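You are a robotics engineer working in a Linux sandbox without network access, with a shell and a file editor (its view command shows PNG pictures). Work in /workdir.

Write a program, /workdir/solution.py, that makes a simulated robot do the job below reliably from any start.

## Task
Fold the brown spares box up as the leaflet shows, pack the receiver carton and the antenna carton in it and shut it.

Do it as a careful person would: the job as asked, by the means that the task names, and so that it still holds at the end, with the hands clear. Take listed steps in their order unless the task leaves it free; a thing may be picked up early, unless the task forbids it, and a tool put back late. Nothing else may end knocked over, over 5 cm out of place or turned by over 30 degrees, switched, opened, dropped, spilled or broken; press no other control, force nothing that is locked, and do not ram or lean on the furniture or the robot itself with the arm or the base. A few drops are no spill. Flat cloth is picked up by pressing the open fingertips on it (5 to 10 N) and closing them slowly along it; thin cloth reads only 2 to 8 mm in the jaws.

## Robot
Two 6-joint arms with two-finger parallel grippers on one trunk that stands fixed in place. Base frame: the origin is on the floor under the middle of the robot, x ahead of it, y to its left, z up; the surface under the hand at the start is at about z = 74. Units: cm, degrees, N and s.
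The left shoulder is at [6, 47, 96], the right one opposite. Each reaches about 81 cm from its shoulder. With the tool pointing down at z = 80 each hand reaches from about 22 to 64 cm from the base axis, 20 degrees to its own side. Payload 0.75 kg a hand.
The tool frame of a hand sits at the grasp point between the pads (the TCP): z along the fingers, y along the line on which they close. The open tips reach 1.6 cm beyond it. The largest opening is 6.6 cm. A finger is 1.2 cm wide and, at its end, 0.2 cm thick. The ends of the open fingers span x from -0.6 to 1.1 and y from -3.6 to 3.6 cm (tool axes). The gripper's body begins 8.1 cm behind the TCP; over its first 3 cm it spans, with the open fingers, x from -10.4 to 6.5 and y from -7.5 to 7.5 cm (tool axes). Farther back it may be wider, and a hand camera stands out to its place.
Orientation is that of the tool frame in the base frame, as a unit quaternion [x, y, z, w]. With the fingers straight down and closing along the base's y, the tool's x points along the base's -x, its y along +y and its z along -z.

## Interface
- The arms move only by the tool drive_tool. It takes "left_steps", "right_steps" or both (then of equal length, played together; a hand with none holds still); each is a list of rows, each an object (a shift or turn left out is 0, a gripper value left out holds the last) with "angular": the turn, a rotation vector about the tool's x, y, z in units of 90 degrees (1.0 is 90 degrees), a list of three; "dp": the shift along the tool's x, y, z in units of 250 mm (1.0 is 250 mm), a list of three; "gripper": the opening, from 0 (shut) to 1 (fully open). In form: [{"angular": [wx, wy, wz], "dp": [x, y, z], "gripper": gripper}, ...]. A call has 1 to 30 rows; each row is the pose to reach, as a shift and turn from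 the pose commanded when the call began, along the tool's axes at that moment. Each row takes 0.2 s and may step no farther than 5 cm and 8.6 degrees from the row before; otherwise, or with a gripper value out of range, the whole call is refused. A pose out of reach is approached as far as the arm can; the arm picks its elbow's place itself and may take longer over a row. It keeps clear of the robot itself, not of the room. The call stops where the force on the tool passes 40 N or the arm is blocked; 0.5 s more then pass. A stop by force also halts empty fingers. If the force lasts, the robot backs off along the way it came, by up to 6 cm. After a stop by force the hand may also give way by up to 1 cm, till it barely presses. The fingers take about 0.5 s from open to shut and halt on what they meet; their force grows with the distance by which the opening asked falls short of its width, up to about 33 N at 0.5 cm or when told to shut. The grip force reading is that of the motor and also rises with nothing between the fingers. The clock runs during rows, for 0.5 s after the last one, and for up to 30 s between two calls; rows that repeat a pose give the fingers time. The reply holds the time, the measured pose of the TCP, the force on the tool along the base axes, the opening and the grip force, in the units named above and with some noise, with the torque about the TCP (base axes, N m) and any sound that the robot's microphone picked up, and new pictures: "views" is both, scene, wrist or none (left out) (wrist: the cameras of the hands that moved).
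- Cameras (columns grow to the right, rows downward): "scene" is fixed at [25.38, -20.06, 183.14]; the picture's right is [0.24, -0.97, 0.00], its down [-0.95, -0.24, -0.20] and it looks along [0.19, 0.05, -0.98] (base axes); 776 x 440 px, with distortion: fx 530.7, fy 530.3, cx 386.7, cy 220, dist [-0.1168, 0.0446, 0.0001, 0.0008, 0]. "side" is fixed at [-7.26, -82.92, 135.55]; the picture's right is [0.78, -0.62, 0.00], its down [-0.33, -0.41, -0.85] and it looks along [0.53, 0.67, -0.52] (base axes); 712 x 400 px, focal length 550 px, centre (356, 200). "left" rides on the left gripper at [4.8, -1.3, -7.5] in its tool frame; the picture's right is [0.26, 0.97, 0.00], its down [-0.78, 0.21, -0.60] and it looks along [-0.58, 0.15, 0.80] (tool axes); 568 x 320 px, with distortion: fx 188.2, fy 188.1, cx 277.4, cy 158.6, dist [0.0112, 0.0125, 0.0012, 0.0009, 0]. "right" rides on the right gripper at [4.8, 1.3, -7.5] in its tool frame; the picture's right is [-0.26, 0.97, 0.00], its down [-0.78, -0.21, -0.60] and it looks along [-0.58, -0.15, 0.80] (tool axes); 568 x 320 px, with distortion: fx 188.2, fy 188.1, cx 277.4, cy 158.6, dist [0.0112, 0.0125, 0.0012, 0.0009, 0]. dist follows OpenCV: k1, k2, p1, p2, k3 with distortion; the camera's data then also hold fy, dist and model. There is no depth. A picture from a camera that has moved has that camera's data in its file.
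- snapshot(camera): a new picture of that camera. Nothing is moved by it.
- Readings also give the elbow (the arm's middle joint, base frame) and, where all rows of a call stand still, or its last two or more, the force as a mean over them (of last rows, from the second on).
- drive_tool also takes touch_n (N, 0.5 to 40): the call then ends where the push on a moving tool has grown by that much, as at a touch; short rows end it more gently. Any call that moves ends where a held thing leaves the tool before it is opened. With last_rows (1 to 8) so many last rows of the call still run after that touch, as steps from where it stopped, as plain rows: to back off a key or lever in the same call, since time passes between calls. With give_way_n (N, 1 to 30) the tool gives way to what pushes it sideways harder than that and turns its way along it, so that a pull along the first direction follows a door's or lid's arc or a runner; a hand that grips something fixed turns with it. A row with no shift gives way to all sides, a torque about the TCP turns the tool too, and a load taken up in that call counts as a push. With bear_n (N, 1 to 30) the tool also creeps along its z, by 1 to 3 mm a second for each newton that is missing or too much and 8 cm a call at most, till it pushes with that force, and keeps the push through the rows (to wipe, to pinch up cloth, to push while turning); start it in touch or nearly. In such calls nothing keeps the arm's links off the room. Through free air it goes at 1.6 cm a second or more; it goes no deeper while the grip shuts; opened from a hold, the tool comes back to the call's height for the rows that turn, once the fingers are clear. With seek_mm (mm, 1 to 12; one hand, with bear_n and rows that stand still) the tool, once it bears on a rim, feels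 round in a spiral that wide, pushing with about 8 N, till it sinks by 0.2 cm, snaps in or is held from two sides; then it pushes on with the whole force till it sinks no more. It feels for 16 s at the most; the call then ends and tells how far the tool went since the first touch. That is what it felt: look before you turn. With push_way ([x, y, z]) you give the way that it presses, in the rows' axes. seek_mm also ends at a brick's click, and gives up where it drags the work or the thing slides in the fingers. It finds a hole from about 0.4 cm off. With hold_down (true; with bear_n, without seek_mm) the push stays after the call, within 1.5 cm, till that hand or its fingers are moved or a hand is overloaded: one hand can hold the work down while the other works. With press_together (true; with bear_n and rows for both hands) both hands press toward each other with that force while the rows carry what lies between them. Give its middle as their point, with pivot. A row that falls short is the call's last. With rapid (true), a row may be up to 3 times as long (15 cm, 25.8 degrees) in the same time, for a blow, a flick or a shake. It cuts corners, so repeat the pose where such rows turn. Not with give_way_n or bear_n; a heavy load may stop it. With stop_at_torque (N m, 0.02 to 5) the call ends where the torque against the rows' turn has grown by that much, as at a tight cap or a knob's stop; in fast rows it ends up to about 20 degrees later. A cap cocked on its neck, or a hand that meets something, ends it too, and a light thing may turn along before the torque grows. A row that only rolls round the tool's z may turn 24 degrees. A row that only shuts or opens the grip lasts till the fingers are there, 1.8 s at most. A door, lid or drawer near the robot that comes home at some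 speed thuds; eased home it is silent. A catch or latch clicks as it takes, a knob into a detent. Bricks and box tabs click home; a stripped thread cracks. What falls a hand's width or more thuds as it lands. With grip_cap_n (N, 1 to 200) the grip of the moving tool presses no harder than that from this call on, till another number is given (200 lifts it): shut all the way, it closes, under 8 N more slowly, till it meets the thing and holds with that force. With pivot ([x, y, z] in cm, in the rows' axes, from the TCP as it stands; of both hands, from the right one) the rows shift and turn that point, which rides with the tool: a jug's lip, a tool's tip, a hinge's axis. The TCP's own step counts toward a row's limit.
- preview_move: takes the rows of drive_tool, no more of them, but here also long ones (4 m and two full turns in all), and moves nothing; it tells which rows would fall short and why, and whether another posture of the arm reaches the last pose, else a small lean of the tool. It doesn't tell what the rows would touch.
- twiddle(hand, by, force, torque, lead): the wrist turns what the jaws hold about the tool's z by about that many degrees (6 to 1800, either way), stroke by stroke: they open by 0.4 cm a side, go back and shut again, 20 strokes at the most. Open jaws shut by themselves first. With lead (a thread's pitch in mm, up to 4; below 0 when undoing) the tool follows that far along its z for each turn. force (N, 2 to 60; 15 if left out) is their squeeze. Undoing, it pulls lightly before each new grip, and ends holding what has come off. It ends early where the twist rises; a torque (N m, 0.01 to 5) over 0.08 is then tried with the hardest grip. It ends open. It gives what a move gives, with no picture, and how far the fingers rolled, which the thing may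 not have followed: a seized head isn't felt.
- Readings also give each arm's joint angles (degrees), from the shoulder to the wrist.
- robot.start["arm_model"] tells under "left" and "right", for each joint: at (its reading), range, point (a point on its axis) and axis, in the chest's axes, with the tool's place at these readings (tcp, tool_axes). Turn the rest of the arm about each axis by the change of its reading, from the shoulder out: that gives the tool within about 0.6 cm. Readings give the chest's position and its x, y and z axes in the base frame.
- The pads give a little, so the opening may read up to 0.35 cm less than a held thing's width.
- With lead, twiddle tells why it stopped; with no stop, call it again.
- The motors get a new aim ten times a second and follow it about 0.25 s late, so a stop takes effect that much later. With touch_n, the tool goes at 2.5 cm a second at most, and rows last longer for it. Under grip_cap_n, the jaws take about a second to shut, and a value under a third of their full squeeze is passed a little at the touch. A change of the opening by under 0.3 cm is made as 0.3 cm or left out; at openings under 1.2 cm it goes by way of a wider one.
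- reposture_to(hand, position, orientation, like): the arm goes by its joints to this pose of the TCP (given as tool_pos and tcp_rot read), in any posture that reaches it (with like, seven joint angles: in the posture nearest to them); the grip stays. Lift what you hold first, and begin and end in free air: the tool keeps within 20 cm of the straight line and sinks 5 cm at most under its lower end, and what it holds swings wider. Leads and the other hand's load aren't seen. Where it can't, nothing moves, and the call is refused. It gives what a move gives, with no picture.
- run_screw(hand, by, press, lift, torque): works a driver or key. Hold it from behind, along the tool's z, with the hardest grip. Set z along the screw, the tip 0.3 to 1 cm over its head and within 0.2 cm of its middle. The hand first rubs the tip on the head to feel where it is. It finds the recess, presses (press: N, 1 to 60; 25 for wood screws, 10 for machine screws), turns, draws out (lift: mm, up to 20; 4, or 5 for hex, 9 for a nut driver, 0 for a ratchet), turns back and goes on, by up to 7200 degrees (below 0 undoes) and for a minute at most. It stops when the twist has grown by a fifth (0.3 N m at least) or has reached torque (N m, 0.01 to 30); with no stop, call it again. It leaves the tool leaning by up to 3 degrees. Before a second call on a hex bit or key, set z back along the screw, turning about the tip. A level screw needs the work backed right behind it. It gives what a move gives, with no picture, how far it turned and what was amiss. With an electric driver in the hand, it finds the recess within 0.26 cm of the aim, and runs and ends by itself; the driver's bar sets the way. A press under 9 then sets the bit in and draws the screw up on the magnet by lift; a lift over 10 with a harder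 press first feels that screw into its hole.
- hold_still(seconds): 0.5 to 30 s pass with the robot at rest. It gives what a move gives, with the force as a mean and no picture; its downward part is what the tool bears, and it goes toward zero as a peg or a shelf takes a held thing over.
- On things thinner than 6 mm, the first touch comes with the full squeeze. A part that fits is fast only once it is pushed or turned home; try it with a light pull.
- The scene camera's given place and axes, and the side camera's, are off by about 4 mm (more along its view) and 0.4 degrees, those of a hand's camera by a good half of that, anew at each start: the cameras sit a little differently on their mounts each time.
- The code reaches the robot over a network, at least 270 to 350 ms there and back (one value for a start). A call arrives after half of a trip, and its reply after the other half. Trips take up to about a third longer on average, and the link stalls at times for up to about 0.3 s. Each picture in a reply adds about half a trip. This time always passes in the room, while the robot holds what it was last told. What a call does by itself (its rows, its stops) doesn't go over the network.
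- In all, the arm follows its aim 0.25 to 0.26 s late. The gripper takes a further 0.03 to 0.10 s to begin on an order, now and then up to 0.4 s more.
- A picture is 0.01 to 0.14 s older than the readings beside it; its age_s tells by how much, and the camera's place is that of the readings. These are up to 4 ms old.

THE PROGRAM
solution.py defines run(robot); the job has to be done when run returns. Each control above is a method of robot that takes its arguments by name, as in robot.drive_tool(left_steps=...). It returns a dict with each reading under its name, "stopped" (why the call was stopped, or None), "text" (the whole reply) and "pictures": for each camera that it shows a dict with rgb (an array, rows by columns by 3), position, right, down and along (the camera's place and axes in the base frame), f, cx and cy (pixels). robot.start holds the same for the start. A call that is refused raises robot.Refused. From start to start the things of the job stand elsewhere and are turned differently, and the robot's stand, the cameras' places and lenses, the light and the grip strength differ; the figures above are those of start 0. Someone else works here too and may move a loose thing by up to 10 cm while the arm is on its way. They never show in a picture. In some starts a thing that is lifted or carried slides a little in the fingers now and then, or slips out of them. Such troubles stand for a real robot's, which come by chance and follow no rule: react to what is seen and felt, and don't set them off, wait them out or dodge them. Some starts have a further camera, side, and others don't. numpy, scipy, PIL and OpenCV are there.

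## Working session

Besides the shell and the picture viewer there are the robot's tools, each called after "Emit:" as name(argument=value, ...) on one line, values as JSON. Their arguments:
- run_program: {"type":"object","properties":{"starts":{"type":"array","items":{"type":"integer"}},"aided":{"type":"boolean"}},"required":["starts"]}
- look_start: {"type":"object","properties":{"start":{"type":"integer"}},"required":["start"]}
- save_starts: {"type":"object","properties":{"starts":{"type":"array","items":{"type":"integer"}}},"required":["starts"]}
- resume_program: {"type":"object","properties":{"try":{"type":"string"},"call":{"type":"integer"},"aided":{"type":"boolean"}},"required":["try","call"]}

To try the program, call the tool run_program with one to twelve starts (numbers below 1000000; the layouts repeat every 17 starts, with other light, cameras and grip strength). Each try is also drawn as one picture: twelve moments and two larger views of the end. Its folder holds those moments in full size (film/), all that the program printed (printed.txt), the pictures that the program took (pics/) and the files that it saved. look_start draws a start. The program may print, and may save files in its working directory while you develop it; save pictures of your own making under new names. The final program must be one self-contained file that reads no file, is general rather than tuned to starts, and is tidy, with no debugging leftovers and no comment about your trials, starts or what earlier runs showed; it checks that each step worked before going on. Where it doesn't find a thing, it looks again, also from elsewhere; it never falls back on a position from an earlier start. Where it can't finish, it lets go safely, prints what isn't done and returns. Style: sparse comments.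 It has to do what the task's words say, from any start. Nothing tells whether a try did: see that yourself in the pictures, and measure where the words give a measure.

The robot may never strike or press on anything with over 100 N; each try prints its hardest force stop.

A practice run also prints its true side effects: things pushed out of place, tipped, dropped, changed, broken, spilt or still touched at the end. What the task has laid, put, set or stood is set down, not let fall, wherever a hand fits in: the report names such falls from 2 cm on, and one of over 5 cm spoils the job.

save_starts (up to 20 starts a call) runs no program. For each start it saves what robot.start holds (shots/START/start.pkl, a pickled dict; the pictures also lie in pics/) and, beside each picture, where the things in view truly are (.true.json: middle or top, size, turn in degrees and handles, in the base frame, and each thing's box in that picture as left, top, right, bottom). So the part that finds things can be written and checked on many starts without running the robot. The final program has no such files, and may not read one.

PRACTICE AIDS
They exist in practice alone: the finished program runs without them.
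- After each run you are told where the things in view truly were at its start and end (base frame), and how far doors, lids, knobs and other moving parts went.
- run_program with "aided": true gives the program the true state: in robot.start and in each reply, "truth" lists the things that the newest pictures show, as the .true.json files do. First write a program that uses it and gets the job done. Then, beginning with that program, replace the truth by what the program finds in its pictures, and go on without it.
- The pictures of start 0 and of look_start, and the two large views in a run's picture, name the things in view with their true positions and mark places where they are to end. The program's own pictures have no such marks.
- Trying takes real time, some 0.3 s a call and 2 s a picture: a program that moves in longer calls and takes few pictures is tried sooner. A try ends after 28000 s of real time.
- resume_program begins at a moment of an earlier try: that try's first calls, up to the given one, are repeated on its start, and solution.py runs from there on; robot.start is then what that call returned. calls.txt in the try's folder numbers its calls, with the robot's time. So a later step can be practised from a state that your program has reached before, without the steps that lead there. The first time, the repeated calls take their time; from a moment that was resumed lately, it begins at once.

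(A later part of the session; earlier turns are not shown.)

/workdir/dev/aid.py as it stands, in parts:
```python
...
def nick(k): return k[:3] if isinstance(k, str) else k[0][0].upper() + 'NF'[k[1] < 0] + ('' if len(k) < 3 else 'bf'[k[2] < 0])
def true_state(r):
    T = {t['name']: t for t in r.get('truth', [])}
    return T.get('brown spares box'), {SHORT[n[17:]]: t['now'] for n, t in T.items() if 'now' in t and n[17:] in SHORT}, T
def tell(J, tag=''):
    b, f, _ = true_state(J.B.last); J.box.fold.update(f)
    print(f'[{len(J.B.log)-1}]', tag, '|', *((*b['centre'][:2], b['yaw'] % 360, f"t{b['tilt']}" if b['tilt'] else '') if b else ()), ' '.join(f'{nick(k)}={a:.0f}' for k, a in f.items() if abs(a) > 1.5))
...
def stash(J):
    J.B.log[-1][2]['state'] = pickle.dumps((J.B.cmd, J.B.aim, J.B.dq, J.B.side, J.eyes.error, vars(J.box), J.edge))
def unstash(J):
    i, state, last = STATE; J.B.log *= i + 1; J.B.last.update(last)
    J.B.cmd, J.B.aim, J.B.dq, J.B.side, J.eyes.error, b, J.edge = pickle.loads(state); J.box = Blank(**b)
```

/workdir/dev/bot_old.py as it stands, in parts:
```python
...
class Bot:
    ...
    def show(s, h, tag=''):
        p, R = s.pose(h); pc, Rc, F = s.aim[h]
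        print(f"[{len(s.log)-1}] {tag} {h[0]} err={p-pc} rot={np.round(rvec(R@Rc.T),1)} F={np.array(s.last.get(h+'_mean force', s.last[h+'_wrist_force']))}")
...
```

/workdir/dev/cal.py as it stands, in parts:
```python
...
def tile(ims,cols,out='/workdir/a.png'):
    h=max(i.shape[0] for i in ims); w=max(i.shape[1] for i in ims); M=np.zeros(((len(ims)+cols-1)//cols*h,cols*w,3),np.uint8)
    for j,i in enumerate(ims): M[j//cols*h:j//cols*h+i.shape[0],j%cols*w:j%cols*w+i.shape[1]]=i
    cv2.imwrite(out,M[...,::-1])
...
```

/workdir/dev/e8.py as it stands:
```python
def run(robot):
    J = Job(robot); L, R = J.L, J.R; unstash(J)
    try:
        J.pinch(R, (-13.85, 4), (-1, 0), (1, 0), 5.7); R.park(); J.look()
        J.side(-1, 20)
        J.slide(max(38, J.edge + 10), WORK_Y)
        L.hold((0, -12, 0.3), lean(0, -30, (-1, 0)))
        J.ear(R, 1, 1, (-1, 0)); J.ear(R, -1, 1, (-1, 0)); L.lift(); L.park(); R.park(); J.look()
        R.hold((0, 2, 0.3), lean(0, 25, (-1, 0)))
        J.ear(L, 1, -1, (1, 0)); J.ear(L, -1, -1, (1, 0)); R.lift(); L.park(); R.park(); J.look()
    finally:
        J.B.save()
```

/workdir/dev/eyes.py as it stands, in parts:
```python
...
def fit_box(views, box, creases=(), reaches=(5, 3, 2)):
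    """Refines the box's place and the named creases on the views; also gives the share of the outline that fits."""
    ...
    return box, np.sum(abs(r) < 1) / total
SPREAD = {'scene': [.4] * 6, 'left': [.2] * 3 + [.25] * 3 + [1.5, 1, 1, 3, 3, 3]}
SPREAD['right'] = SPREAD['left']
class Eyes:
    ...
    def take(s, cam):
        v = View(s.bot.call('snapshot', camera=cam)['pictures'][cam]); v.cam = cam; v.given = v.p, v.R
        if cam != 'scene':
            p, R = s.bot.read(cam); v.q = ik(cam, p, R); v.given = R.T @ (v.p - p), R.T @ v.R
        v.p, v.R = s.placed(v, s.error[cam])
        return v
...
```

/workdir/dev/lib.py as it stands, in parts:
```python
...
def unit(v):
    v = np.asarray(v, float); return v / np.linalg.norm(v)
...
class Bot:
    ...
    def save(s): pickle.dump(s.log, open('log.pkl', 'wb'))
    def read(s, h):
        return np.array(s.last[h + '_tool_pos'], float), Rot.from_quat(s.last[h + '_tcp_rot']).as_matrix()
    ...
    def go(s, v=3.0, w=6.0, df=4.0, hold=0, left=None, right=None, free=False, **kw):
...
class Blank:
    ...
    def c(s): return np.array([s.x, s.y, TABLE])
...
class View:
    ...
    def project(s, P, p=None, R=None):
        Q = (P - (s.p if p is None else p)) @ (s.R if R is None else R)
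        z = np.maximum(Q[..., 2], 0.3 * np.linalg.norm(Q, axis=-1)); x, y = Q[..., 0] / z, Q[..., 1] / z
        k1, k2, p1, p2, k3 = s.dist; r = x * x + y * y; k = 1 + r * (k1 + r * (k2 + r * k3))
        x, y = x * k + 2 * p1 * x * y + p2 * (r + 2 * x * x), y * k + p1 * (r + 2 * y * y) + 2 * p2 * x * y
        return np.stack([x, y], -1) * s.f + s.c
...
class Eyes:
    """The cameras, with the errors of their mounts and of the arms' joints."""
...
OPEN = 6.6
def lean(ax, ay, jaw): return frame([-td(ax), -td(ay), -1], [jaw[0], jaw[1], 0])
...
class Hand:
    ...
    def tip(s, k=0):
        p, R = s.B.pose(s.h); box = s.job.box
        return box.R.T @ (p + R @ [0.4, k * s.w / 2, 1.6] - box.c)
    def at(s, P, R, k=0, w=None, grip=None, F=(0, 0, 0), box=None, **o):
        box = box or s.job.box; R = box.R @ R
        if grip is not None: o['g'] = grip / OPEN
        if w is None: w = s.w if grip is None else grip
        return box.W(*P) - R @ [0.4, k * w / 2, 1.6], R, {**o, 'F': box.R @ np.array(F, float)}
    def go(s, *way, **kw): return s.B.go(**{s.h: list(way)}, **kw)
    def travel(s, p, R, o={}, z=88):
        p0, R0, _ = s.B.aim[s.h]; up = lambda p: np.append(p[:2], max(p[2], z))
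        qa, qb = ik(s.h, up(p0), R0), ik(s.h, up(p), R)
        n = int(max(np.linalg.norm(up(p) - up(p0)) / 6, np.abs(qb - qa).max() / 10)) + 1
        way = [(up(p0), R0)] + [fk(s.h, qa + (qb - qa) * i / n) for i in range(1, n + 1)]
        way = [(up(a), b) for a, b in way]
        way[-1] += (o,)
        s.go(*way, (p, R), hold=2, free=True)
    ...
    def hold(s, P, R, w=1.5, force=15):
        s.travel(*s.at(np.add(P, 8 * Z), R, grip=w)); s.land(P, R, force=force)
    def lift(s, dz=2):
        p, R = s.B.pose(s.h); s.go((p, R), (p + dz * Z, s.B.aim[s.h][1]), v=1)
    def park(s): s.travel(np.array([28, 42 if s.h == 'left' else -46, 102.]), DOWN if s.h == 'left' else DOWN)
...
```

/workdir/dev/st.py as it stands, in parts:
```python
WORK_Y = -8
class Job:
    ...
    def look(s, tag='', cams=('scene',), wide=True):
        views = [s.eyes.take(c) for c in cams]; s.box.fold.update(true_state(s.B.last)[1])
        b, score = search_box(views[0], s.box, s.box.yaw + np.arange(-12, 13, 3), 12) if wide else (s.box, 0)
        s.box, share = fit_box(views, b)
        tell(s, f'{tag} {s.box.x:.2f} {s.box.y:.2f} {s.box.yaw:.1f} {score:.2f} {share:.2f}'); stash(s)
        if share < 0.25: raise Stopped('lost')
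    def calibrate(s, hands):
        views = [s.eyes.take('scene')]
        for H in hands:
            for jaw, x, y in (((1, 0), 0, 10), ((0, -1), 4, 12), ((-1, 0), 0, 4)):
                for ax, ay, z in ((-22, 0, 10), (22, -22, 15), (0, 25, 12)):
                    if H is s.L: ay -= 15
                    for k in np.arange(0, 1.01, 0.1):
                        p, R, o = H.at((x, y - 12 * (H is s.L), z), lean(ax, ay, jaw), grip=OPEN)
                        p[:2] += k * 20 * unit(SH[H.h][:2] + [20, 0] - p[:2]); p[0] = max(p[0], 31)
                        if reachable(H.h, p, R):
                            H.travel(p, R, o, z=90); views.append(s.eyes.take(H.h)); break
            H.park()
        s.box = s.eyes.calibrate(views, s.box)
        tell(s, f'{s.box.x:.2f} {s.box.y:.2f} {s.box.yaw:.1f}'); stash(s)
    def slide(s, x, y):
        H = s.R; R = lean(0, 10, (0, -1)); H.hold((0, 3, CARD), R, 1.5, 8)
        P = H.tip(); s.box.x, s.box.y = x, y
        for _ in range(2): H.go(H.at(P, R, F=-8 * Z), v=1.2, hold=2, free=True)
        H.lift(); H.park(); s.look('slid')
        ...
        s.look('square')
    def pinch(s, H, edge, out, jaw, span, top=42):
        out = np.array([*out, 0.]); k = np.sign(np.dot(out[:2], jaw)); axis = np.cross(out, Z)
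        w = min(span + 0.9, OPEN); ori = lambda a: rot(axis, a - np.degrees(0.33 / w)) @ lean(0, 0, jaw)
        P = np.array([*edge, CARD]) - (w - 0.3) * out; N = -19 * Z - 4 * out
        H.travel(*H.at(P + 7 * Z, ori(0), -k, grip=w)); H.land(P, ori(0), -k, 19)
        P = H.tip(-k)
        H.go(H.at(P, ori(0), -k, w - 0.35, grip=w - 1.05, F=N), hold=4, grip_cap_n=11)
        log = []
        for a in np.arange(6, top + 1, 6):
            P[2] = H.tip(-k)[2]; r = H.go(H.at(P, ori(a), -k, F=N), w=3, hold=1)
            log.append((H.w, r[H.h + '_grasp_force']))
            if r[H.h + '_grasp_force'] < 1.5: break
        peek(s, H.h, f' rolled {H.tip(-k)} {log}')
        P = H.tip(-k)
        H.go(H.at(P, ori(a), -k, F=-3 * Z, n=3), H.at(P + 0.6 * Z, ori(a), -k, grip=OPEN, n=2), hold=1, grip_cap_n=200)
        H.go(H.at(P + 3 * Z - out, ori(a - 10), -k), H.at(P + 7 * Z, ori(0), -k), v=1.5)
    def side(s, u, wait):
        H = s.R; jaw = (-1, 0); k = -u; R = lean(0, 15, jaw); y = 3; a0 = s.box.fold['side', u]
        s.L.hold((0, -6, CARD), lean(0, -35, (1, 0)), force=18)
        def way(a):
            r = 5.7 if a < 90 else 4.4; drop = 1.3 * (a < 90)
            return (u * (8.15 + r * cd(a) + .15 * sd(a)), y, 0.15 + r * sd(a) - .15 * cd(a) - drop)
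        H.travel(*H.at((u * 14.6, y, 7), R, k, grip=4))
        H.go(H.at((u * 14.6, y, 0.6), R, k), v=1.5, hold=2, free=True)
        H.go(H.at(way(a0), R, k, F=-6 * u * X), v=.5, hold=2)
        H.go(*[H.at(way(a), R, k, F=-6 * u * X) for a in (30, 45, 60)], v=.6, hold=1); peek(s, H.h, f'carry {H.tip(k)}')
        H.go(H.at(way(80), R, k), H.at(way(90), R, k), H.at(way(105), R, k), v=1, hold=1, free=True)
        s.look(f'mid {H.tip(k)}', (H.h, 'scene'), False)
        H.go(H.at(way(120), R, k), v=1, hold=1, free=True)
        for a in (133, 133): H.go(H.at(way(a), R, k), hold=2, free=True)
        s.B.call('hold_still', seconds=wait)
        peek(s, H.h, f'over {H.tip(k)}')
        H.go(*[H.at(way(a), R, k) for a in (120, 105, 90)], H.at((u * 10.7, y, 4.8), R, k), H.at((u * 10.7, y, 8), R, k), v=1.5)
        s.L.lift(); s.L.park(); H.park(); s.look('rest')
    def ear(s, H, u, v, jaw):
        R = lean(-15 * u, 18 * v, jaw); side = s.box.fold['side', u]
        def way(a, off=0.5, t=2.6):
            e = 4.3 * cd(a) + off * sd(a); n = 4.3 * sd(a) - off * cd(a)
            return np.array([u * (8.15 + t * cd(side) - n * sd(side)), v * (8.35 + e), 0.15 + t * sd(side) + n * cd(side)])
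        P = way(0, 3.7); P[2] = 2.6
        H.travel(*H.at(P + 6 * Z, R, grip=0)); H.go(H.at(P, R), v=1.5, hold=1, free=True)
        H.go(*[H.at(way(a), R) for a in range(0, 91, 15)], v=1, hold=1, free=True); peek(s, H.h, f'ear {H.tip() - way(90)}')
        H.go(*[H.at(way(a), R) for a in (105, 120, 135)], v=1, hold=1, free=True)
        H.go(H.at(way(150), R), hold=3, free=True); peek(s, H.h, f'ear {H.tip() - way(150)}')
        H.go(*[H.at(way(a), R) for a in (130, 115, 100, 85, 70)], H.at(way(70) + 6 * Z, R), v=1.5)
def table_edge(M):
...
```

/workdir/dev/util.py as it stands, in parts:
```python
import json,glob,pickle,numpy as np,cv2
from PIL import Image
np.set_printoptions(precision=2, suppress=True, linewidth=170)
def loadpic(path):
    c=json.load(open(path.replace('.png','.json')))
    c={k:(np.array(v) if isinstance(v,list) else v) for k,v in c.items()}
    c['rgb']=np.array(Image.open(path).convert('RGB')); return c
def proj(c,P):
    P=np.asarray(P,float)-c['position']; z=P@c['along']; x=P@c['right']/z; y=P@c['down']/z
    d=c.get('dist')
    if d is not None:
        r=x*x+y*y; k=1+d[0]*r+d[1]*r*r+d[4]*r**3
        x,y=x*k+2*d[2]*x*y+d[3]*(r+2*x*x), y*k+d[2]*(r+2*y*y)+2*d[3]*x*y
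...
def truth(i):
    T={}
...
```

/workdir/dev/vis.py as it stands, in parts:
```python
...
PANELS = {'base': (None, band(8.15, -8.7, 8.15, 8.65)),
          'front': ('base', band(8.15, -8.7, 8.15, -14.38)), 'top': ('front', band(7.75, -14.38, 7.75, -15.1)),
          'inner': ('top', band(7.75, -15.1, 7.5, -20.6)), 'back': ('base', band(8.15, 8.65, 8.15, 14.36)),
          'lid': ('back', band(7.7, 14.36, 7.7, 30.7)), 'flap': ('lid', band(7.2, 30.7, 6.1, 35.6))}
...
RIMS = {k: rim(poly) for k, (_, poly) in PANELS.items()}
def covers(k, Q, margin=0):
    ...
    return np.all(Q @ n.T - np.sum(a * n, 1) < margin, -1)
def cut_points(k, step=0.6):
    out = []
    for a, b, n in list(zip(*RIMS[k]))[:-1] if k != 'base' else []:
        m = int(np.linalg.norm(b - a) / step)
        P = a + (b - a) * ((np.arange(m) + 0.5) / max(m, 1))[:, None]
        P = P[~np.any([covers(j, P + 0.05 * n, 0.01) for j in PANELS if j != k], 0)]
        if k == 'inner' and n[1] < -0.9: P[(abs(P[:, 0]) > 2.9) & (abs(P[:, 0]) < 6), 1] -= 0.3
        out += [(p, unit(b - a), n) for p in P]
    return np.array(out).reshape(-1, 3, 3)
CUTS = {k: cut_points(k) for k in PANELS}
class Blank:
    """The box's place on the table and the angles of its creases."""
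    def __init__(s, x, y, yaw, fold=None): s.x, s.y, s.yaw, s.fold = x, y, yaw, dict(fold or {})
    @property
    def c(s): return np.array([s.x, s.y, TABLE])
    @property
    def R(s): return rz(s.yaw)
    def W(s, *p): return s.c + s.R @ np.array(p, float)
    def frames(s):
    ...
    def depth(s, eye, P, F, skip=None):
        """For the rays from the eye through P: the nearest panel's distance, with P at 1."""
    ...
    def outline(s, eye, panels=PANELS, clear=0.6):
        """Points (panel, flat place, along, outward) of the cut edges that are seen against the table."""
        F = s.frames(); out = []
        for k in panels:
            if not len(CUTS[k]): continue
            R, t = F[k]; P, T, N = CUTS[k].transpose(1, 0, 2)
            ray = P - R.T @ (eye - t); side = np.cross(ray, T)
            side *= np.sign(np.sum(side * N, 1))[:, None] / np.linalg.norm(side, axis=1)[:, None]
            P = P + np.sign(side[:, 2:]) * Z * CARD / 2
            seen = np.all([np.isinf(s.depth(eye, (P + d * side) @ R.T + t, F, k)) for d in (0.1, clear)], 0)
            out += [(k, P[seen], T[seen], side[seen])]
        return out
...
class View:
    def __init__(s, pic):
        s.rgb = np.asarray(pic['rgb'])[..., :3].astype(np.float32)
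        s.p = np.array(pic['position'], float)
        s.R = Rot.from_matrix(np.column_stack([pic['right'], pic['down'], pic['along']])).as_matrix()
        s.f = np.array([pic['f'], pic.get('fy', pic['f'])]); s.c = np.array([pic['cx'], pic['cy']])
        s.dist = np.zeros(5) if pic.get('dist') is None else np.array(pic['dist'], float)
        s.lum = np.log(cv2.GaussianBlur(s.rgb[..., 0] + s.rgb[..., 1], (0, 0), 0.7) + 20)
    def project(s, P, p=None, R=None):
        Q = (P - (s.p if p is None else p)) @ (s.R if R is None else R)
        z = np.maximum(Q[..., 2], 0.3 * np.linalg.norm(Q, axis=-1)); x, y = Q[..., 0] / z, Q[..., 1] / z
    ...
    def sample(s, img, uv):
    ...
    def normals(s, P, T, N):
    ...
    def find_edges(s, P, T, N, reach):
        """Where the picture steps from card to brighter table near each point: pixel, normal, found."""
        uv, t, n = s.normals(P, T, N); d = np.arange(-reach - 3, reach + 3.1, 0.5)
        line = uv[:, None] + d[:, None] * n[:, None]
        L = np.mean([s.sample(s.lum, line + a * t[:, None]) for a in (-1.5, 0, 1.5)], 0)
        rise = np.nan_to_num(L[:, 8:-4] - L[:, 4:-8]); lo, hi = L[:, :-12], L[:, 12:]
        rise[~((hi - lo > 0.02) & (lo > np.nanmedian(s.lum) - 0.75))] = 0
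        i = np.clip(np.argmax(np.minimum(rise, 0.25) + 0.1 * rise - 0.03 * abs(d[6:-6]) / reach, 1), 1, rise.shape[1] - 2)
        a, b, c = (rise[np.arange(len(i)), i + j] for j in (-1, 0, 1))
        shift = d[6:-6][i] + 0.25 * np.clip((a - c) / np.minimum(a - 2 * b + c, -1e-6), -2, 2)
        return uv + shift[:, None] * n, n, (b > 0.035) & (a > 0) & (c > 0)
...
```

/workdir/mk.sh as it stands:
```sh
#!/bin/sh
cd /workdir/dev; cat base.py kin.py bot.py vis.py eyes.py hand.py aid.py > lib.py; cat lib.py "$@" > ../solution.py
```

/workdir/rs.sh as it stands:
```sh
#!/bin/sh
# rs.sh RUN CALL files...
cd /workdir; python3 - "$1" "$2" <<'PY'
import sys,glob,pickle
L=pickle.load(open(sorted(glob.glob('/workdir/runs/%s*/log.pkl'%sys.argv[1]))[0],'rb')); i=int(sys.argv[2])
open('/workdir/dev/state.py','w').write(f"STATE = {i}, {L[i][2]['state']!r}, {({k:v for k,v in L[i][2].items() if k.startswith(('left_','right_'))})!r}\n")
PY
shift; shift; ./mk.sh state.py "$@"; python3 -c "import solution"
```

Emit:
resume_program(try="runs/020_start10", call=153, aided=true)

```text
start 10: the program ran to its end; ended at 422 s after 27 calls; force stops 0; side effects: spares box is still touched; picture: runs/021_start10/film.png
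truly, at the start (base frame, cm): brown spares box middle [40.5, 1.8, 74.1], turned 164.0 degrees; receiver carton middle [33.3, 29.1, 74.8], turned -5.0 degrees; brown spares box inside top [40.5, 1.6, 74.3], turned 164.0 degrees; antenna carton middle [49.5, 30.0, 74.8], turned -103.0 degrees; brown spares box back wall middle [37.4, -9.3, 74.1], turned to -0.0 degrees (shut 90.0, open 0.0); brown spares box right back ear middle [26.9, -6.0, 74.1], turned to 0.0 degrees (shut 90.0, open 0.0); brown spares box right side middle [29.9, 4.8, 74.1], turned to -0.0 degrees (shut 90.0, open 0.0); brown spares box left back ear middle [48.0, -12.1, 74.1], turned to 0.0 degrees (shut 90.0, open 0.0); brown spares box left side middle [51.1, -1.3, 74.1], turned to -0.0 degrees (shut 90.0, open 0.0); brown spares box lid middle [34.3, -19.9, 74.1], turned to 0.0 degrees (shut 90.0, open 0.0); brown spares box right lid wing middle [24.7, -17.5, 74.1], turned to 0.0 degrees (shut 90.0, open 0.0); brown spares box front wall middle [43.7, 12.8, 74.1], turned to -0.0 degrees (shut 90.0, open 0.0); brown spares box right front ear middle [33.1, 15.6, 74.1], turned to -0.0 degrees (shut 90.0, open 0.0); brown spares box wall top middle [44.6, 15.9, 74.1], turned to -0.0 degrees (shut 90.0, open 0.0); brown spares box left lid wing middle [43.8, -23.0, 74.1], turned to 0.0 degrees (shut 90.0, open 0.0); brown spares box left front ear middle [54.2, 9.5, 74.1], turned to -0.0 degrees (shut 90.0, open 0.0)
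truly, at the end (base frame, cm): brown spares box middle [33.9, -7.7, 74.1], turned 177.0 degrees; receiver carton middle [33.3, 29.1, 74.8], turned -5.0 degrees; brown spares box inside top [33.9, -7.9, 74.3], turned 177.0 degrees; antenna carton middle [49.5, 30.0, 74.8], turned -103.0 degrees; brown spares box front wall middle [34.5, 3.8, 74.2], turned to 0.1 degrees (shut 90.0, open 0.0); brown spares box left side middle [44.8, -8.2, 74.9], turned to 15.9 degrees (shut 90.0, open 0.0); brown spares box wall top middle [34.7, 7.0, 74.2], turned to 0.3 degrees (shut 90.0, open 0.0); brown spares box left back ear middle [44.2, -19.5, 74.9], turned to 0.2 degrees (shut 90.0, open 0.0); brown spares box right front ear middle [25.6, 4.0, 76.9], turned to -1.1 degrees (shut 90.0, open 0.0); brown spares box inner wall middle [34.8, 10.2, 74.2], turned to -0.0 degrees (shut 90.0, open 0.0); brown spares box right side middle [25.1, -7.2, 76.9], turned to 76.1 degrees (shut 90.0, open 0.0); brown spares box left front ear middle [45.4, 3.0, 74.9], turned to 0.1 degrees (shut 90.0, open 0.0); brown spares box back wall middle [33.3, -19.2, 74.1], turned to 0.0 degrees (shut 90.0, open 0.0); brown spares box right back ear middle [24.5, -18.5, 76.9], turned to -1.2 degrees (shut 90.0, open 0.0); brown spares box left lid wing middle [42.7, -31.0, 74.2], turned to 0.3 degrees (shut 90.0, open 0.0); brown spares box lid middle [32.8, -30.2, 74.1], turned to -0.0 degrees (shut 90.0, open 0.0)
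truly, parts that move: brown spares box back wall turns from 90 (shut) to 0 (open) degrees: -0 at the start, -0 to 0.2 on the way, 0 at the end; brown spares box right back ear turns from 90 (shut) to 0 (open) degrees: 0 at the start, -1.3 to 0 on the way, -1.2 at the end; brown spares box right side turns from 90 (shut) to 0 (open) degrees: -0 at the start, -0 to 76.3 on the way, 76.1 at the end; brown spares box left back ear turns from 90 (shut) to 0 (open) degrees: 0 at the start, 0 to 0.2 on the way, 0.2 at the end; brown spares box left side turns from 90 (shut) to 0 (open) degrees: -0 at the start, -0 to 38.8 on the way, 15.9 at the end; brown spares box lid turns from 90 (shut) to 0 (open) degrees: 0 at the start, -0.2 to 0 on the way, -0 at the end; brown spares box right lid wing turns from 90 (shut) to 0 (open) degrees: 0 at the start, 0 to 0.4 on the way, 0.4 at the end; brown spares box front wall turns from 90 (shut) to 0 (open) degrees: -0 at the start, -0 to 0.1 on the way, 0.1 at the end
17 [-13.77   3.02   0.49] 4.08 1.7 [-10.  -3.   1.] [34.4, -7.7] 179.0 2.9 [13.84  0.44]
21 [-13.63   3.11   0.52] 4.13 2.9 [-13.  -4.  -2.] [34.3, -7.7] 179.0 3.0 [13.84  0.45]
25 [-13.5    3.16   0.92] 4.13 3.5 [-13.  -4.  -2.] [34.2, -7.7] 178.0 6.6 [13.81  0.81]
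29 [-13.35   3.24   1.29] 4.13 3.1 [-13.  -4.  -3.] [34.2, -7.7] 178.0 10.9 [13.75  1.23]
33 [-13.21   3.27   1.59] 4.13 3.6 [-12.  -4.  -2.] [34.1, -7.7] 178.0 14.1 [13.68  1.54]
37 [-13.05   3.32   2.  ] 4.13 3.6 [-13.  -3.  -2.] [34.1, -7.7] 178.0 18.3 [13.56  1.94]
41 [-12.88   3.4    2.25] 4.13 3.3 [-13.  -3.  -2.] [34.0, -7.7] 177.0 20.9 [13.47  2.18]
50 [-10.06   2.05   2.45] 4.0 0.2 [-6. -4. -2.] [33.9, -7.7] 177.0 15.9 [13.63  1.71]
60 [-9.45  2.54  2.66] 4.0 0.1 [-8. -5. -3.] [33.9, -7.7] 177.0 15.9 [13.63  1.71]
```

```bash
cd /workdir
python3 - <<'EOF'
p='/workdir/dev/st.py'; s=open(p).read()
s=s.replace("R, k, grip=4))","R, k, grip=OPEN))").replace("a0 = s.box.fold['side', u]","a0 = 17").replace("F=-6 * u * X","F=-5 * u * X").replace("share < 0.25","share < 0.15")
s=s.replace("span, top=42)","span, top=42)").replace("P[2] = H.tip(-k)[2]; r = H.go(H.at(P, ori(a), -k, F=N), w=3, hold=1)","P[2] = H.tip(-k)[2]; r = H.go(H.at(P, ori(a), -k, H.w, grip=w - 1.4 if a == 30 else None, F=N), w=3, hold=1, grip_cap_n=11 if a < 24 else 8)")
open(p,'w').write(s)
p='/workdir/dev/e8.py'; s=open(p).read()
open(p,'w').write(s.replace("        J.pinch(R, (-13.85","        #J.pinch(R, (-13.85"))
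EOF
./rs.sh 020 153 st.py e8.py
```

```text
(no output)
```

Emit:
resume_program(try="runs/020_start10", call=153, aided=true)

```text
start 10: the program ran to its end; ended at 629 s after 95 calls; force stops 0; side effects: none; picture: runs/022_start10/film.png
truly, at the start (base frame, cm): brown spares box middle [40.5, 1.8, 74.1], turned 164.0 degrees; receiver carton middle [33.3, 29.1, 74.8], turned -5.0 degrees; brown spares box inside top [40.5, 1.6, 74.3], turned 164.0 degrees; antenna carton middle [49.5, 30.0, 74.8], turned -103.0 degrees; brown spares box back wall middle [37.4, -9.3, 74.1], turned to -0.0 degrees (shut 90.0, open 0.0); brown spares box right back ear middle [26.9, -6.0, 74.1], turned to 0.0 degrees (shut 90.0, open 0.0); brown spares box right side middle [29.9, 4.8, 74.1], turned to -0.0 degrees (shut 90.0, open 0.0); brown spares box left back ear middle [48.0, -12.1, 74.1], turned to 0.0 degrees (shut 90.0, open 0.0); brown spares box left side middle [51.1, -1.3, 74.1], turned to -0.0 degrees (shut 90.0, open 0.0); brown spares box lid middle [34.3, -19.9, 74.1], turned to 0.0 degrees (shut 90.0, open 0.0); brown spares box right lid wing middle [24.7, -17.5, 74.1], turned to 0.0 degrees (shut 90.0, open 0.0); brown spares box front wall middle [43.7, 12.8, 74.1], turned to -0.0 degrees (shut 90.0, open 0.0); brown spares box right front ear middle [33.1, 15.6, 74.1], turned to -0.0 degrees (shut 90.0, open 0.0); brown spares box wall top middle [44.6, 15.9, 74.1], turned to -0.0 degrees (shut 90.0, open 0.0); brown spares box left lid wing middle [43.8, -23.0, 74.1], turned to 0.0 degrees (shut 90.0, open 0.0); brown spares box left front ear middle [54.2, 9.5, 74.1], turned to -0.0 degrees (shut 90.0, open 0.0)
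truly, at the end (base frame, cm): brown spares box middle [36.2, -7.7, 74.1], turned 169.0 degrees; receiver carton middle [33.3, 29.1, 74.8], turned -5.0 degrees; brown spares box inside top [36.1, -7.8, 74.3], turned 169.0 degrees; antenna carton middle [49.5, 30.0, 74.8], turned -103.0 degrees; brown spares box lid flap middle [29.9, -40.1, 74.2], turned to 0.1 degrees (shut 90.0, open 0.0); brown spares box lid middle [31.9, -29.8, 74.2], turned to -0.1 degrees (shut 90.0, open 0.0); brown spares box right lid wing middle [22.1, -28.3, 74.2], turned to 0.3 degrees (shut 90.0, open 0.0); brown spares box left lid wing middle [41.6, -32.0, 74.2], turned to 0.3 degrees (shut 90.0, open 0.0); brown spares box right back ear middle [25.4, -17.1, 76.9], turned to -1.2 degrees (shut 90.0, open 0.0); orange t-shirt middle [48.4, -67.2, 78.0], its own corners (two of the hem, then the upper outer ends) [[49.3, -55.4, 74.2], [50.2, -68.3, 74.2], [38.0, -57.1, 74.2], [55.4, -59.9, 74.1]], the middle of its top edge [46.0, -80.5, 74.5], 13% lying open; brown spares box left back ear middle [42.4, -20.3, 77.0], turned to -0.7 degrees (shut 90.0, open 0.0); grey cell spacer middle [54.0, 48.5, 75.0], turned -90.0 degrees; brown spares box back wall middle [34.0, -19.0, 74.2], turned to 0.1 degrees (shut 90.0, open 0.0); brown spares box inner wall middle [39.6, 9.9, 74.3], turned to 0.2 degrees (shut 90.0, open 0.0); brown spares box right front ear middle [29.8, 5.0, 77.0], turned to 1.2 degrees (shut 90.0, open 0.0); blue pack lid middle [62.7, 48.5, 75.7], turned -90.0 degrees
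truly, parts that move: brown spares box back wall turns from 90 (shut) to 0 (open) degrees: -0 at the start, -4.7 to 0.1 on the way, 0.1 at the end; brown spares box right back ear turns from 90 (shut) to 0 (open) degrees: 0 at the start, -1.3 to 10.3 on the way, -1.2 at the end; brown spares box right side turns from 90 (shut) to 0 (open) degrees: -0 at the start, -0 to 134.1 on the way, 78.3 at the end; brown spares box left back ear turns from 90 (shut) to 0 (open) degrees: 0 at the start, -10.9 to 0.2 on the way, -0.7 at the end; brown spares box left side turns from 90 (shut) to 0 (open) degrees: -0 at the start, -0 to 141.3 on the way, 83.6 at the end; brown spares box lid turns from 90 (shut) to 0 (open) degrees: 0 at the start, -0.2 to 3.5 on the way, -0.1 at the end; brown spares box right lid wing turns from 90 (shut) to 0 (open) degrees: 0 at the start, 0 to 0.4 on the way, 0.3 at the end; brown spares box front wall turns from 90 (shut) to 0 (open) degrees: -0 at the start, -0.1 to 1.1 on the way, 0.8 at the end
[165] carry [-11.3    3.25   3.48] | 34.3 -7.9 179.0  SF=55 SN=76
[168] mid [-7.88  3.26  4.58] 34.25 -7.94 178.7 0.00 0.20 | 34.3 -7.9 178.0  SF=94 SN=76
[173] over [-5.08  3.08  3.63] | 34.2 -7.9 178.0  SF=133 SN=76
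[180] rest 34.13 -7.96 178.2 0.43 0.65 | 34.2 -7.9 178.0  
[190] slid 35.83 -7.47 180.6 0.44 0.28 | 38.2 -7.6 176.0  
[201] ear [ 0.2   0.21 -0.03] | 38.5 -7.9 176.0 t1 ENb=10 ENf=-13 bac=-5 SN=120 lid=4 SF=78
[204] ear [-0.02 -0.15  0.07] | 38.7 -7.9 177.0  ENf=-2 SN=110 SF=78
[209] ear [-0.9   1.13 -0.14] | 37.4 -8.1 172.0  EFb=-2 ENf=-2 EFf=-2 SF=137 SN=77
[212] ear [ 0.29 -0.11 -0.16] | 37.4 -8.1 172.0  SF=141 ENf=-2 EFb=-11 EFf=-11 SN=77
[219]  36.05 -8.49 167.0 0.44 0.57 | 36.2 -8.5 167.0  
[230] ear [ 0.32  0.06 -0.09] | 36.7 -8.1 166.0  SN=134 SF=83
[233] ear [-0.02 -0.08 -0.28] | 36.7 -8.1 166.0  SN=128 SF=83
[238] ear [-1.65 -1.61  0.54] | 36.7 -8.1 166.0  SF=135 SN=79
[241] ear [-0.18  0.02  0.18] | 36.7 -8.1 166.0  SF=137 EFf=-5 SN=79 EFb=-5
[248]  36.04 -7.71 169.2 0.43 0.58 | 36.2 -7.7 169.0
```

```bash
cd /workdir
ls runs/022_start10/pics | grep png | tr '\n' ' '; python3 - <<'EOF'
import sys,glob; sys.path.insert(0,'/workdir/dev')
from cal import *
fs=sorted(glob.glob('/workdir/runs/022_start10/pics/*_scene.png'))
v=View(loadpic(fs[2])); c=v.project(np.array([36,-14,74.])).astype(int)
a=cv2.resize(v.rgb[c[1]-120:c[1]+120,c[0]-130:c[0]+130].astype(np.uint8),None,fx=3.5,fy=3.5,interpolation=cv2.INTER_CUBIC)
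fr=sorted(glob.glob('/workdir/runs/022_start10/pics/*_right.png'))
b=np.vstack([cv2.resize(View(loadpic(f)).rgb.astype(np.uint8),None,fx=1.3,fy=1.3) for f in (fr[3],fr[5])])
tile([a,b],2)
EOF
```

```text
195_scene.png 208_right.png 210_right.png 211_scene.png 217_right.png 224_scene.png 235_scene.png 247_right.png 250_right.png 255_right.png 258_right.png 266_scene.png 278_left.png 281_left.png 286_left.png 289_left.png 297_scene.png 
```

View /workdir/a.png

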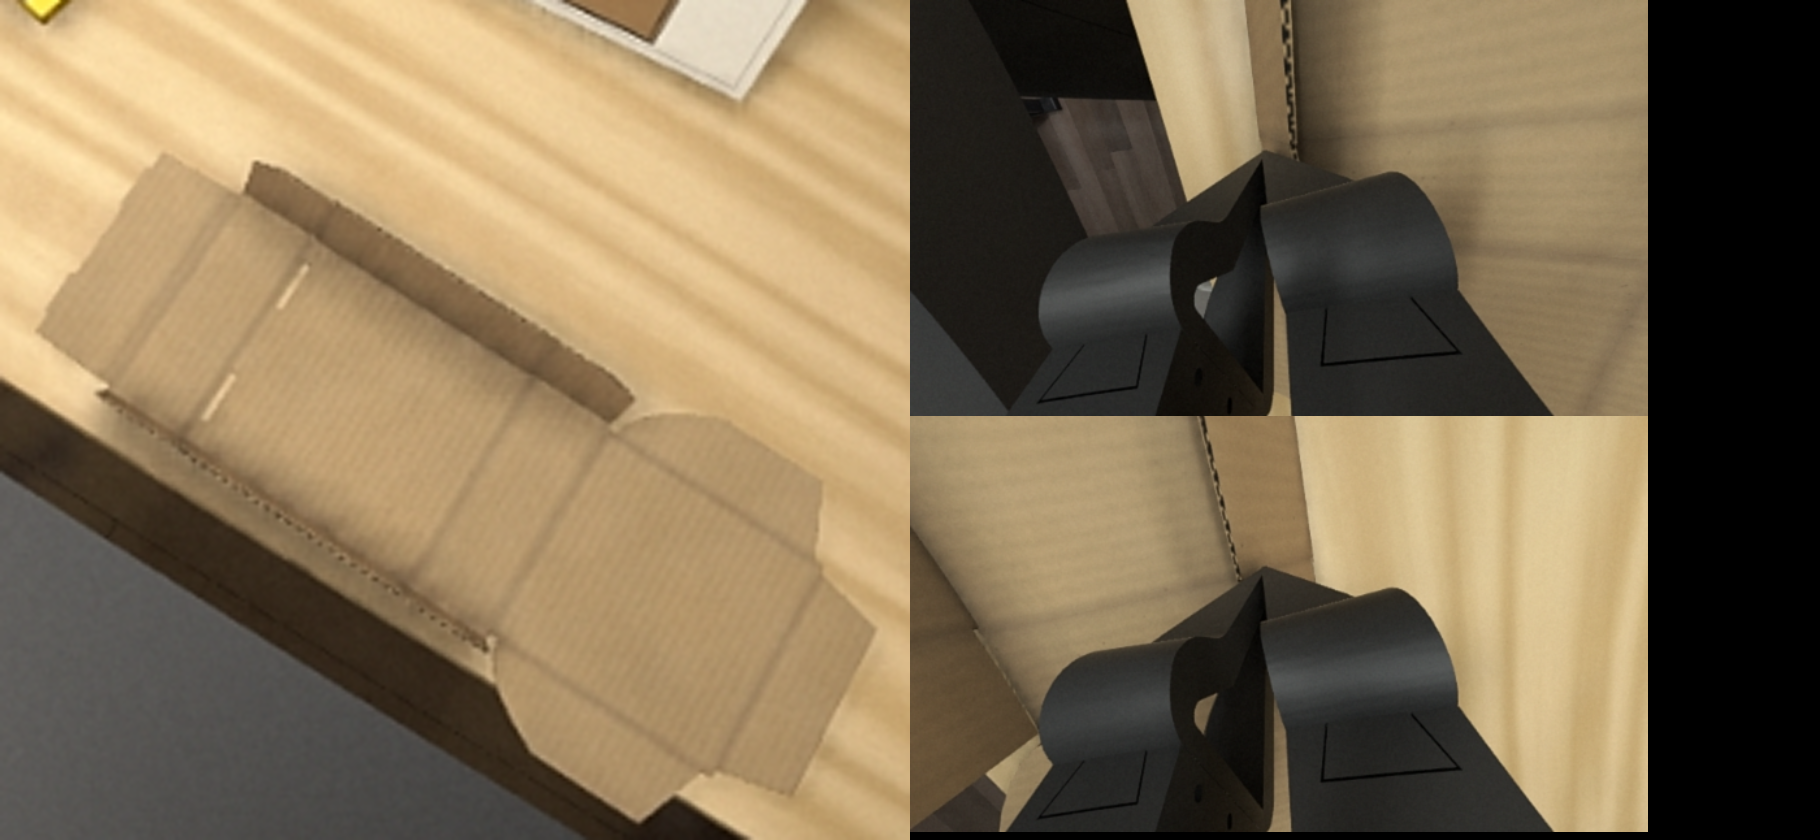

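```bash
cd /workdir; python3 - <<'EOF'
p='/workdir/dev/vis.py'; s=open(p).read()
a=s.index("def cut_points"); b=s.index("class Blank")
s=s[:a]+'''def rim_points(k, step, creases):
    """Place, direction and outward normal of points round a panel, with or without its creases."""
    out = []
    for a, b, n in zip(*RIMS[k]):
        m = int(np.linalg.norm(b - a) / step)
        P = a + (b - a) * ((np.arange(m) + 0.5) / max(m, 1))[:, None]
        if not creases: P = P[~np.any([covers(j, P + 0.05 * n, 0.01) for j in PANELS if j != k], 0)]
        if k == 'inner' and n[1] < -0.9: P[(abs(P[:, 0]) > 2.9) & (abs(P[:, 0]) < 6), 1] -= 0.3
        out += [(p, unit(b - a), n) for p in P]
    return np.array(out).reshape(-1, 3, 3)
BORDERS = {k: rim_points(k, 0.6, True) for k in PANELS}
CUTS = {k: rim_points(k, 0.2, False) for k in PANELS}
'''+s[b:]
s=s.replace("            if not len(CUTS[k]): continue\n            R, t = F[k]; P, T, N = CUTS[k].transpose","            R, t = F[k]; P, T, N = BORDERS[k].transpose")
s=s.replace("of the cut edges that are seen","of the edges that are seen")
open(p,'w').write(s)
p='/workdir/dev/eyes.py'; s=open(p).read()
s=s.replace("SPREAD = {",'''def dark_line(views, box, k):
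    """How well a panel's cut edges lie on the dark line that the card's flutes show."""
    F = box.frames(); R, t = F[k]; P, T, N = CUTS[k].transpose(1, 0, 2) @ R.T; P = P + t; found = []
    for v in views:
        ray = (v.p - P) / np.linalg.norm(v.p - P, axis=1)[:, None]
        uv, _, n = v.normals(P, T, np.cross(ray, T) + 1e-6)
        width = np.maximum(0.3 * v.f[0] / np.linalg.norm(v.p - P, axis=1), 2)[:, None]
        a, b, c = (v.sample(v.lum, uv + j * width * n) for j in (-1, 0, 1)); sides = np.minimum(a, c)
        ok = (np.sum(ray * N, 1) > 0.35) & (box.depth(v.p, P, F, k) > 0.99) & (sides > v.dim)
        found += list(np.clip(sides - b, -0.1, 0.4)[ok])
    return np.sum(found) / (len(found) + 12)
def crease_angle(views, box, k, angles):
    scores = [dark_line(views, Blank(box.x, box.y, box.yaw, {**box.fold, k: a}), k) for a in angles]
    return angles[np.argmax(scores)], max(scores)
SPREAD = {''')
open(p,'w').write(s)
p='/workdir/dev/vis.py'; s=open(p).read()
s=s.replace("(0, 0), 0.7) + 20)\n","(0, 0), 0.7) + 20)\n        s.dim = np.percentile(s.lum, 75) - 0.95\n").replace("np.nanmedian(s.lum) - 0.75","s.dim")
open(p,'w').write(s)
p='/workdir/dev/aid.py'; s=open(p).read()
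s=s.replace("b, f, _ = true_state(J.B.last); J.box.fold.update(f)","b, f, _ = true_state(J.B.last)")
open(p,'w').write(s)
p='/workdir/dev/st.py'; s=open(p).read()
s=s.replace("views = [s.eyes.take(c) for c in cams]; s.box.fold.update(true_state(s.B.last)[1])","views = [s.eyes.take(c) for c in cams]")
s=s.replace("    def calibrate(",'''    def survey(s, H, keys, P, R):
        H.travel(*H.at(P, R, grip=OPEN)); v = s.eyes.take(H.h); true = true_state(s.B.last)[1]
        s.box, share = fit_box([v], s.box); out = ''
        for k in keys:
            a, score = crease_angle([v], s.box, k, np.arange(0, 150, 1.5)); s.box.fold[k] = true.get(k, a)
            out += f' {nick(k)}={a:.0f}({score:.2f})'
        tell(s, f'survey {s.box.x:.2f} {s.box.y:.2f} {s.box.yaw:.1f} {share:.2f}{out}'); stash(s)
    def calibrate(''')
s=s.replace("s.look(f'mid {H.tip(k)}'","s.box.fold['side', u] = 92; s.look(f'mid {H.tip(k)}'").replace("        s.L.lift(); s.L.park(); H.park(); s.look('rest')","        s.box.fold['side', u] = 76; s.L.lift(); s.L.park(); H.park(); s.look('rest')")
s=s.replace("H.at(way(70) + 6 * Z, R), v=1.5)","H.at(way(70) + 6 * Z, R), v=1.5); s.box.fold['ear', u, v] = 87")
open(p,'w').write(s)
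EOF
cat > dev/e8.py <<'EOF'
def run(robot):
    J = Job(robot); L, R = J.L, J.R; unstash(J); J.box.fold = {('side', 1): 76, ('side', -1): 76}
    SIDES = [('side', 1), ('side', -1)]
    try:
        J.look(); J.slide(max(38, J.edge + 10), WORK_Y)
        J.survey(R, SIDES, (0, 0, 13), lean(0, 25, (-1, 0)))
        L.hold((0, -12, 0.3), lean(0, -30, (-1, 0)))
        J.ear(R, 1, 1, (-1, 0)); J.ear(R, -1, 1, (-1, 0)); L.lift(); L.park()
        J.survey(R, SIDES + [('ear', 1, 1), ('ear', -1, 1)], (0, 8, 13), lean(0, 25, (-1, 0)))
        R.hold((0, 2, 0.3), lean(0, 25, (-1, 0)))
        J.ear(L, 1, -1, (1, 0)); J.ear(L, -1, -1, (1, 0)); R.lift(); R.park()
        J.survey(L, SIDES + [('ear', 1, -1), ('ear', -1, -1)], (0, -8, 13), lean(0, -25, (1, 0)))
        L.park(); J.look()
    finally:
        J.B.save()
EOF
./rs.sh 022 180 st.py e8.py
```

```text
(no output)
```

Emit:
resume_program(try="runs/022_start10", call=180, aided=true)

```text
start 10: the program ran to its end; ended at 626 s after 71 calls; force stops 0; side effects: none; picture: runs/023_start10/film.png
truly, at the start (base frame, cm): brown spares box middle [40.5, 1.8, 74.1], turned 164.0 degrees; receiver carton middle [33.3, 29.1, 74.8], turned -5.0 degrees; brown spares box inside top [40.5, 1.6, 74.3], turned 164.0 degrees; antenna carton middle [49.5, 30.0, 74.8], turned -103.0 degrees; brown spares box back wall middle [37.4, -9.3, 74.1], turned to -0.0 degrees (shut 90.0, open 0.0); brown spares box right back ear middle [26.9, -6.0, 74.1], turned to 0.0 degrees (shut 90.0, open 0.0); brown spares box right side middle [29.9, 4.8, 74.1], turned to -0.0 degrees (shut 90.0, open 0.0); brown spares box left back ear middle [48.0, -12.1, 74.1], turned to 0.0 degrees (shut 90.0, open 0.0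); brown spares box left side middle [51.1, -1.3, 74.1], turned to -0.0 degrees (shut 90.0, open 0.0); brown spares box lid middle [34.3, -19.9, 74.1], turned to 0.0 degrees (shut 90.0, open 0.0); brown spares box right lid wing middle [24.7, -17.5, 74.1], turned to 0.0 degrees (shut 90.0, open 0.0); brown spares box front wall middle [43.7, 12.8, 74.1], turned to -0.0 degrees (shut 90.0, open 0.0); brown spares box right front ear middle [33.1, 15.6, 74.1], turned to -0.0 degrees (shut 90.0, open 0.0); brown spares box wall top middle [44.6, 15.9, 74.1], turned to -0.0 degrees (shut 90.0, open 0.0); brown spares box left lid wing middle [43.8, -23.0, 74.1], turned to 0.0 degrees (shut 90.0, open 0.0); brown spares box left front ear middle [54.2, 9.5, 74.1], turned to -0.0 degrees (shut 90.0, open 0.0)
truly, at the end (base frame, cm): brown spares box middle [38.4, -8.3, 74.1], turned 172.0 degrees; receiver carton middle [33.3, 29.1, 74.8], turned -5.0 degrees; brown spares box inside top [38.4, -8.4, 74.3], turned 172.0 degrees; antenna carton middle [49.5, 30.0, 74.8], turned -103.0 degrees; brown spares box lid flap middle [34.0, -41.0, 74.2], turned to 0.2 degrees (shut 90.0, open 0.0); brown spares box right lid wing middle [25.5, -29.6, 74.2], turned to 0.3 degrees (shut 90.0, open 0.0); brown spares box lid middle [35.4, -30.6, 74.2], turned to -0.0 degrees (shut 90.0, open 0.0); brown spares box left lid wing middle [45.2, -32.2, 74.2], turned to 0.3 degrees (shut 90.0, open 0.0); brown spares box right back ear middle [28.2, -18.3, 76.9], turned to -1.2 degrees (shut 90.0, open 0.0); orange t-shirt middle [48.4, -67.2, 78.0], its own corners (two of the hem, then the upper outer ends) [[49.3, -55.4, 74.2], [50.2, -68.3, 74.2], [38.0, -57.1, 74.2], [55.4, -59.9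, 74.1]], the middle of its top edge [46.0, -80.5, 74.5], 13% lying open; grey cell spacer middle [54.0, 48.5, 75.0], turned -90.0 degrees; brown spares box back wall middle [36.9, -19.7, 74.2], turned to 0.0 degrees (shut 90.0, open 0.0); brown spares box left back ear middle [45.6, -20.6, 76.9], turned to 1.1 degrees (shut 90.0, open 0.0); blue pack lid middle [62.7, 48.5, 75.7], turned -90.0 degrees; brown spares box inner wall middle [40.7, 9.5, 74.2], turned to 0.2 degrees (shut 90.0, open 0.0)
truly, parts that move: brown spares box back wall turns from 90 (shut) to 0 (open) degrees: -0 at the start, -6.4 to 0.1 on the way, 0 at the end; brown spares box right back ear turns from 90 (shut) to 0 (open) degrees: 0 at the start, -1.3 to 0.8 on the way, -1.2 at the end; brown spares box right side turns from 90 (shut) to 0 (open) degrees: -0 at the start, -0 to 134.2 on the way, 79.2 at the end; brown spares box left back ear turns from 90 (shut) to 0 (open) degrees: 0 at the start, -4.1 to 10.4 on the way, 1.1 at the end; brown spares box left side turns from 90 (shut) to 0 (open) degrees: -0 at the start, -0 to 137.9 on the way, 75.3 at the end; brown spares box lid turns from 90 (shut) to 0 (open) degrees: 0 at the start, -0.1 to 4.8 on the way, -0 at the end; brown spares box right lid wing turns from 90 (shut) to 0 (open) degrees: 0 at the start, 0 to 0.4 on the way, 0.3 at the end; brown spares box front wall turns from 90 (shut) to 0 (open) degrees: -0 at the start, -0.1 to 1.5 on the way, 0 at the end
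[181]  34.02 -7.96 178.3 0.71 0.75 | 34.2 -7.9 178.0  
[191] slid 38.25 -7.68 176.7 0.76 0.82 | 38.5 -7.6 177.0  
[194] survey 38.42 -7.61 176.6 0.21 SN=112(0.05) SF=78(0.10) | 38.5 -7.6 177.0  SF=78 SN=76
[204] ear [ 0.34 -0.14 -0.12] | 38.9 -8.0 177.0  SN=133 SF=78
[207] ear [-0.32 -0.09  0.13] | 38.9 -8.0 177.0  SN=126 SF=78
[212] ear [-1.56  0.87  0.52] | 38.9 -8.0 177.0 t1 EFb=9 EFf=-2 bac=-6 SF=129 lid=4 SN=78
[215] ear [ 0.28 -0.15 -0.08] | 38.8 -8.1 177.0  SF=137 EFf=-4 EFb=-4 SN=78
[221] survey 38.15 -8.22 174.6 0.13 SN=110(0.07) SF=82(0.13) ENb=90(-0.00) EFb=92(0.01) | 38.0 -8.2 174.0  SN=78 SF=81
[231] ear [0.42 0.13 0.08] | 38.4 -8.3 173.0  SN=134 SF=81
[234] ear [-0.41  0.31  0.23] | 38.4 -8.3 173.0  SN=129 SF=81
[239] ear [-0.12 -0.23 -0.01] | 38.4 -8.2 172.0  EFf=87 SF=82 SN=79
[242] ear [ 0.16  0.17 -0.03] | 38.4 -8.2 172.0  EFf=142 SF=75 SN=79
[248] survey 38.37 -8.21 173.0 0.24 SN=110(0.09) SF=106(0.05) ENf=93(0.03) EFf=76(0.01) | 38.4 -8.3 172.0  EFf=77 SN=79 SF=75
[251]  38.23 -8.29 172.5 0.64 0.69 | 38.4 -8.3 172.0
```

```bash
cd /workdir
cat > dev/ov.py <<'EOF'
import sys,glob; sys.path.insert(0,'/workdir/dev')
from cal import *
def load(run):
    run=sorted(glob.glob(f'/workdir/runs/{run}*'))[0] if not run.startswith('/') else run
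    L=pickle.load(open(run+'/log.pkl','rb')); files=sorted(f for f in glob.glob(run+'/pics/*.png') if not f.split('/')[-1].startswith('000'))
    files.sort(key=lambda f:int(f.split('/')[-1].split('_')[0]))
    idx=[(j,c) for j,e in enumerate(L) if e[0]!='start' for c in e[2]['cams']]
    files=files[len(files)-len(idx):]; out={}; last={}
    for j,e in enumerate(L):
        last={**last,**e[2]}
        for (jj,c),f in zip(idx,files):
            if jj==j: out[j]=(c,f,last)
    return L,out
def view(L,pics,j):
    c,f,last=pics[j]; assert c in f
    k=next(i for i in list(range(j,len(L)))+list(range(j,0,-1)) if 'state' in L[i][2]); st=pickle.loads(L[k][2]['state'])
    class B:
        def call(s,*a,**k): return {'pictures':{c:loadpic(f)}}
        def read(s,h): return np.array(last[h+'_tool_pos']),Rot.from_quat(last[h+'_tcp_rot']).as_matrix()
    E=Eyes(B()); E.error=st[4]; return E.take(c),Blank(**st[5]),true_state(L[j][2])
def wire(v,box,s=1.6):
    im=cv2.resize(v.rgb.astype(np.uint8),None,fx=s,fy=s,interpolation=cv2.INTER_CUBIC); F=box.frames()
    for k,(R,t) in F.items():
        P=BORDERS[k][:,0]@R.T+t; ok=box.depth(v.p,P,F,k)>0.99
        for q in v.project(P[ok]): cv2.circle(im,tuple(np.int32((q+.5)*s-.5)),1,(255,0,255),-1)
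    return im
if __name__=='__main__':
    L,pics=load(sys.argv[1]); ims=[]
    for j in sys.argv[2:]:
        v,box,(b,f,_)=view(L,pics,int(j.strip('r'))); box.fold.update(f)
        ims.append(wire(v,box,1.6 if v.cam!='scene' else 1.17) if 'r' not in j else cv2.resize(v.rgb.astype(np.uint8),(909,512)))
    tile(ims,2)
EOF
python3 dev/ov.py 023 194 248
```

```text
(no output)
```

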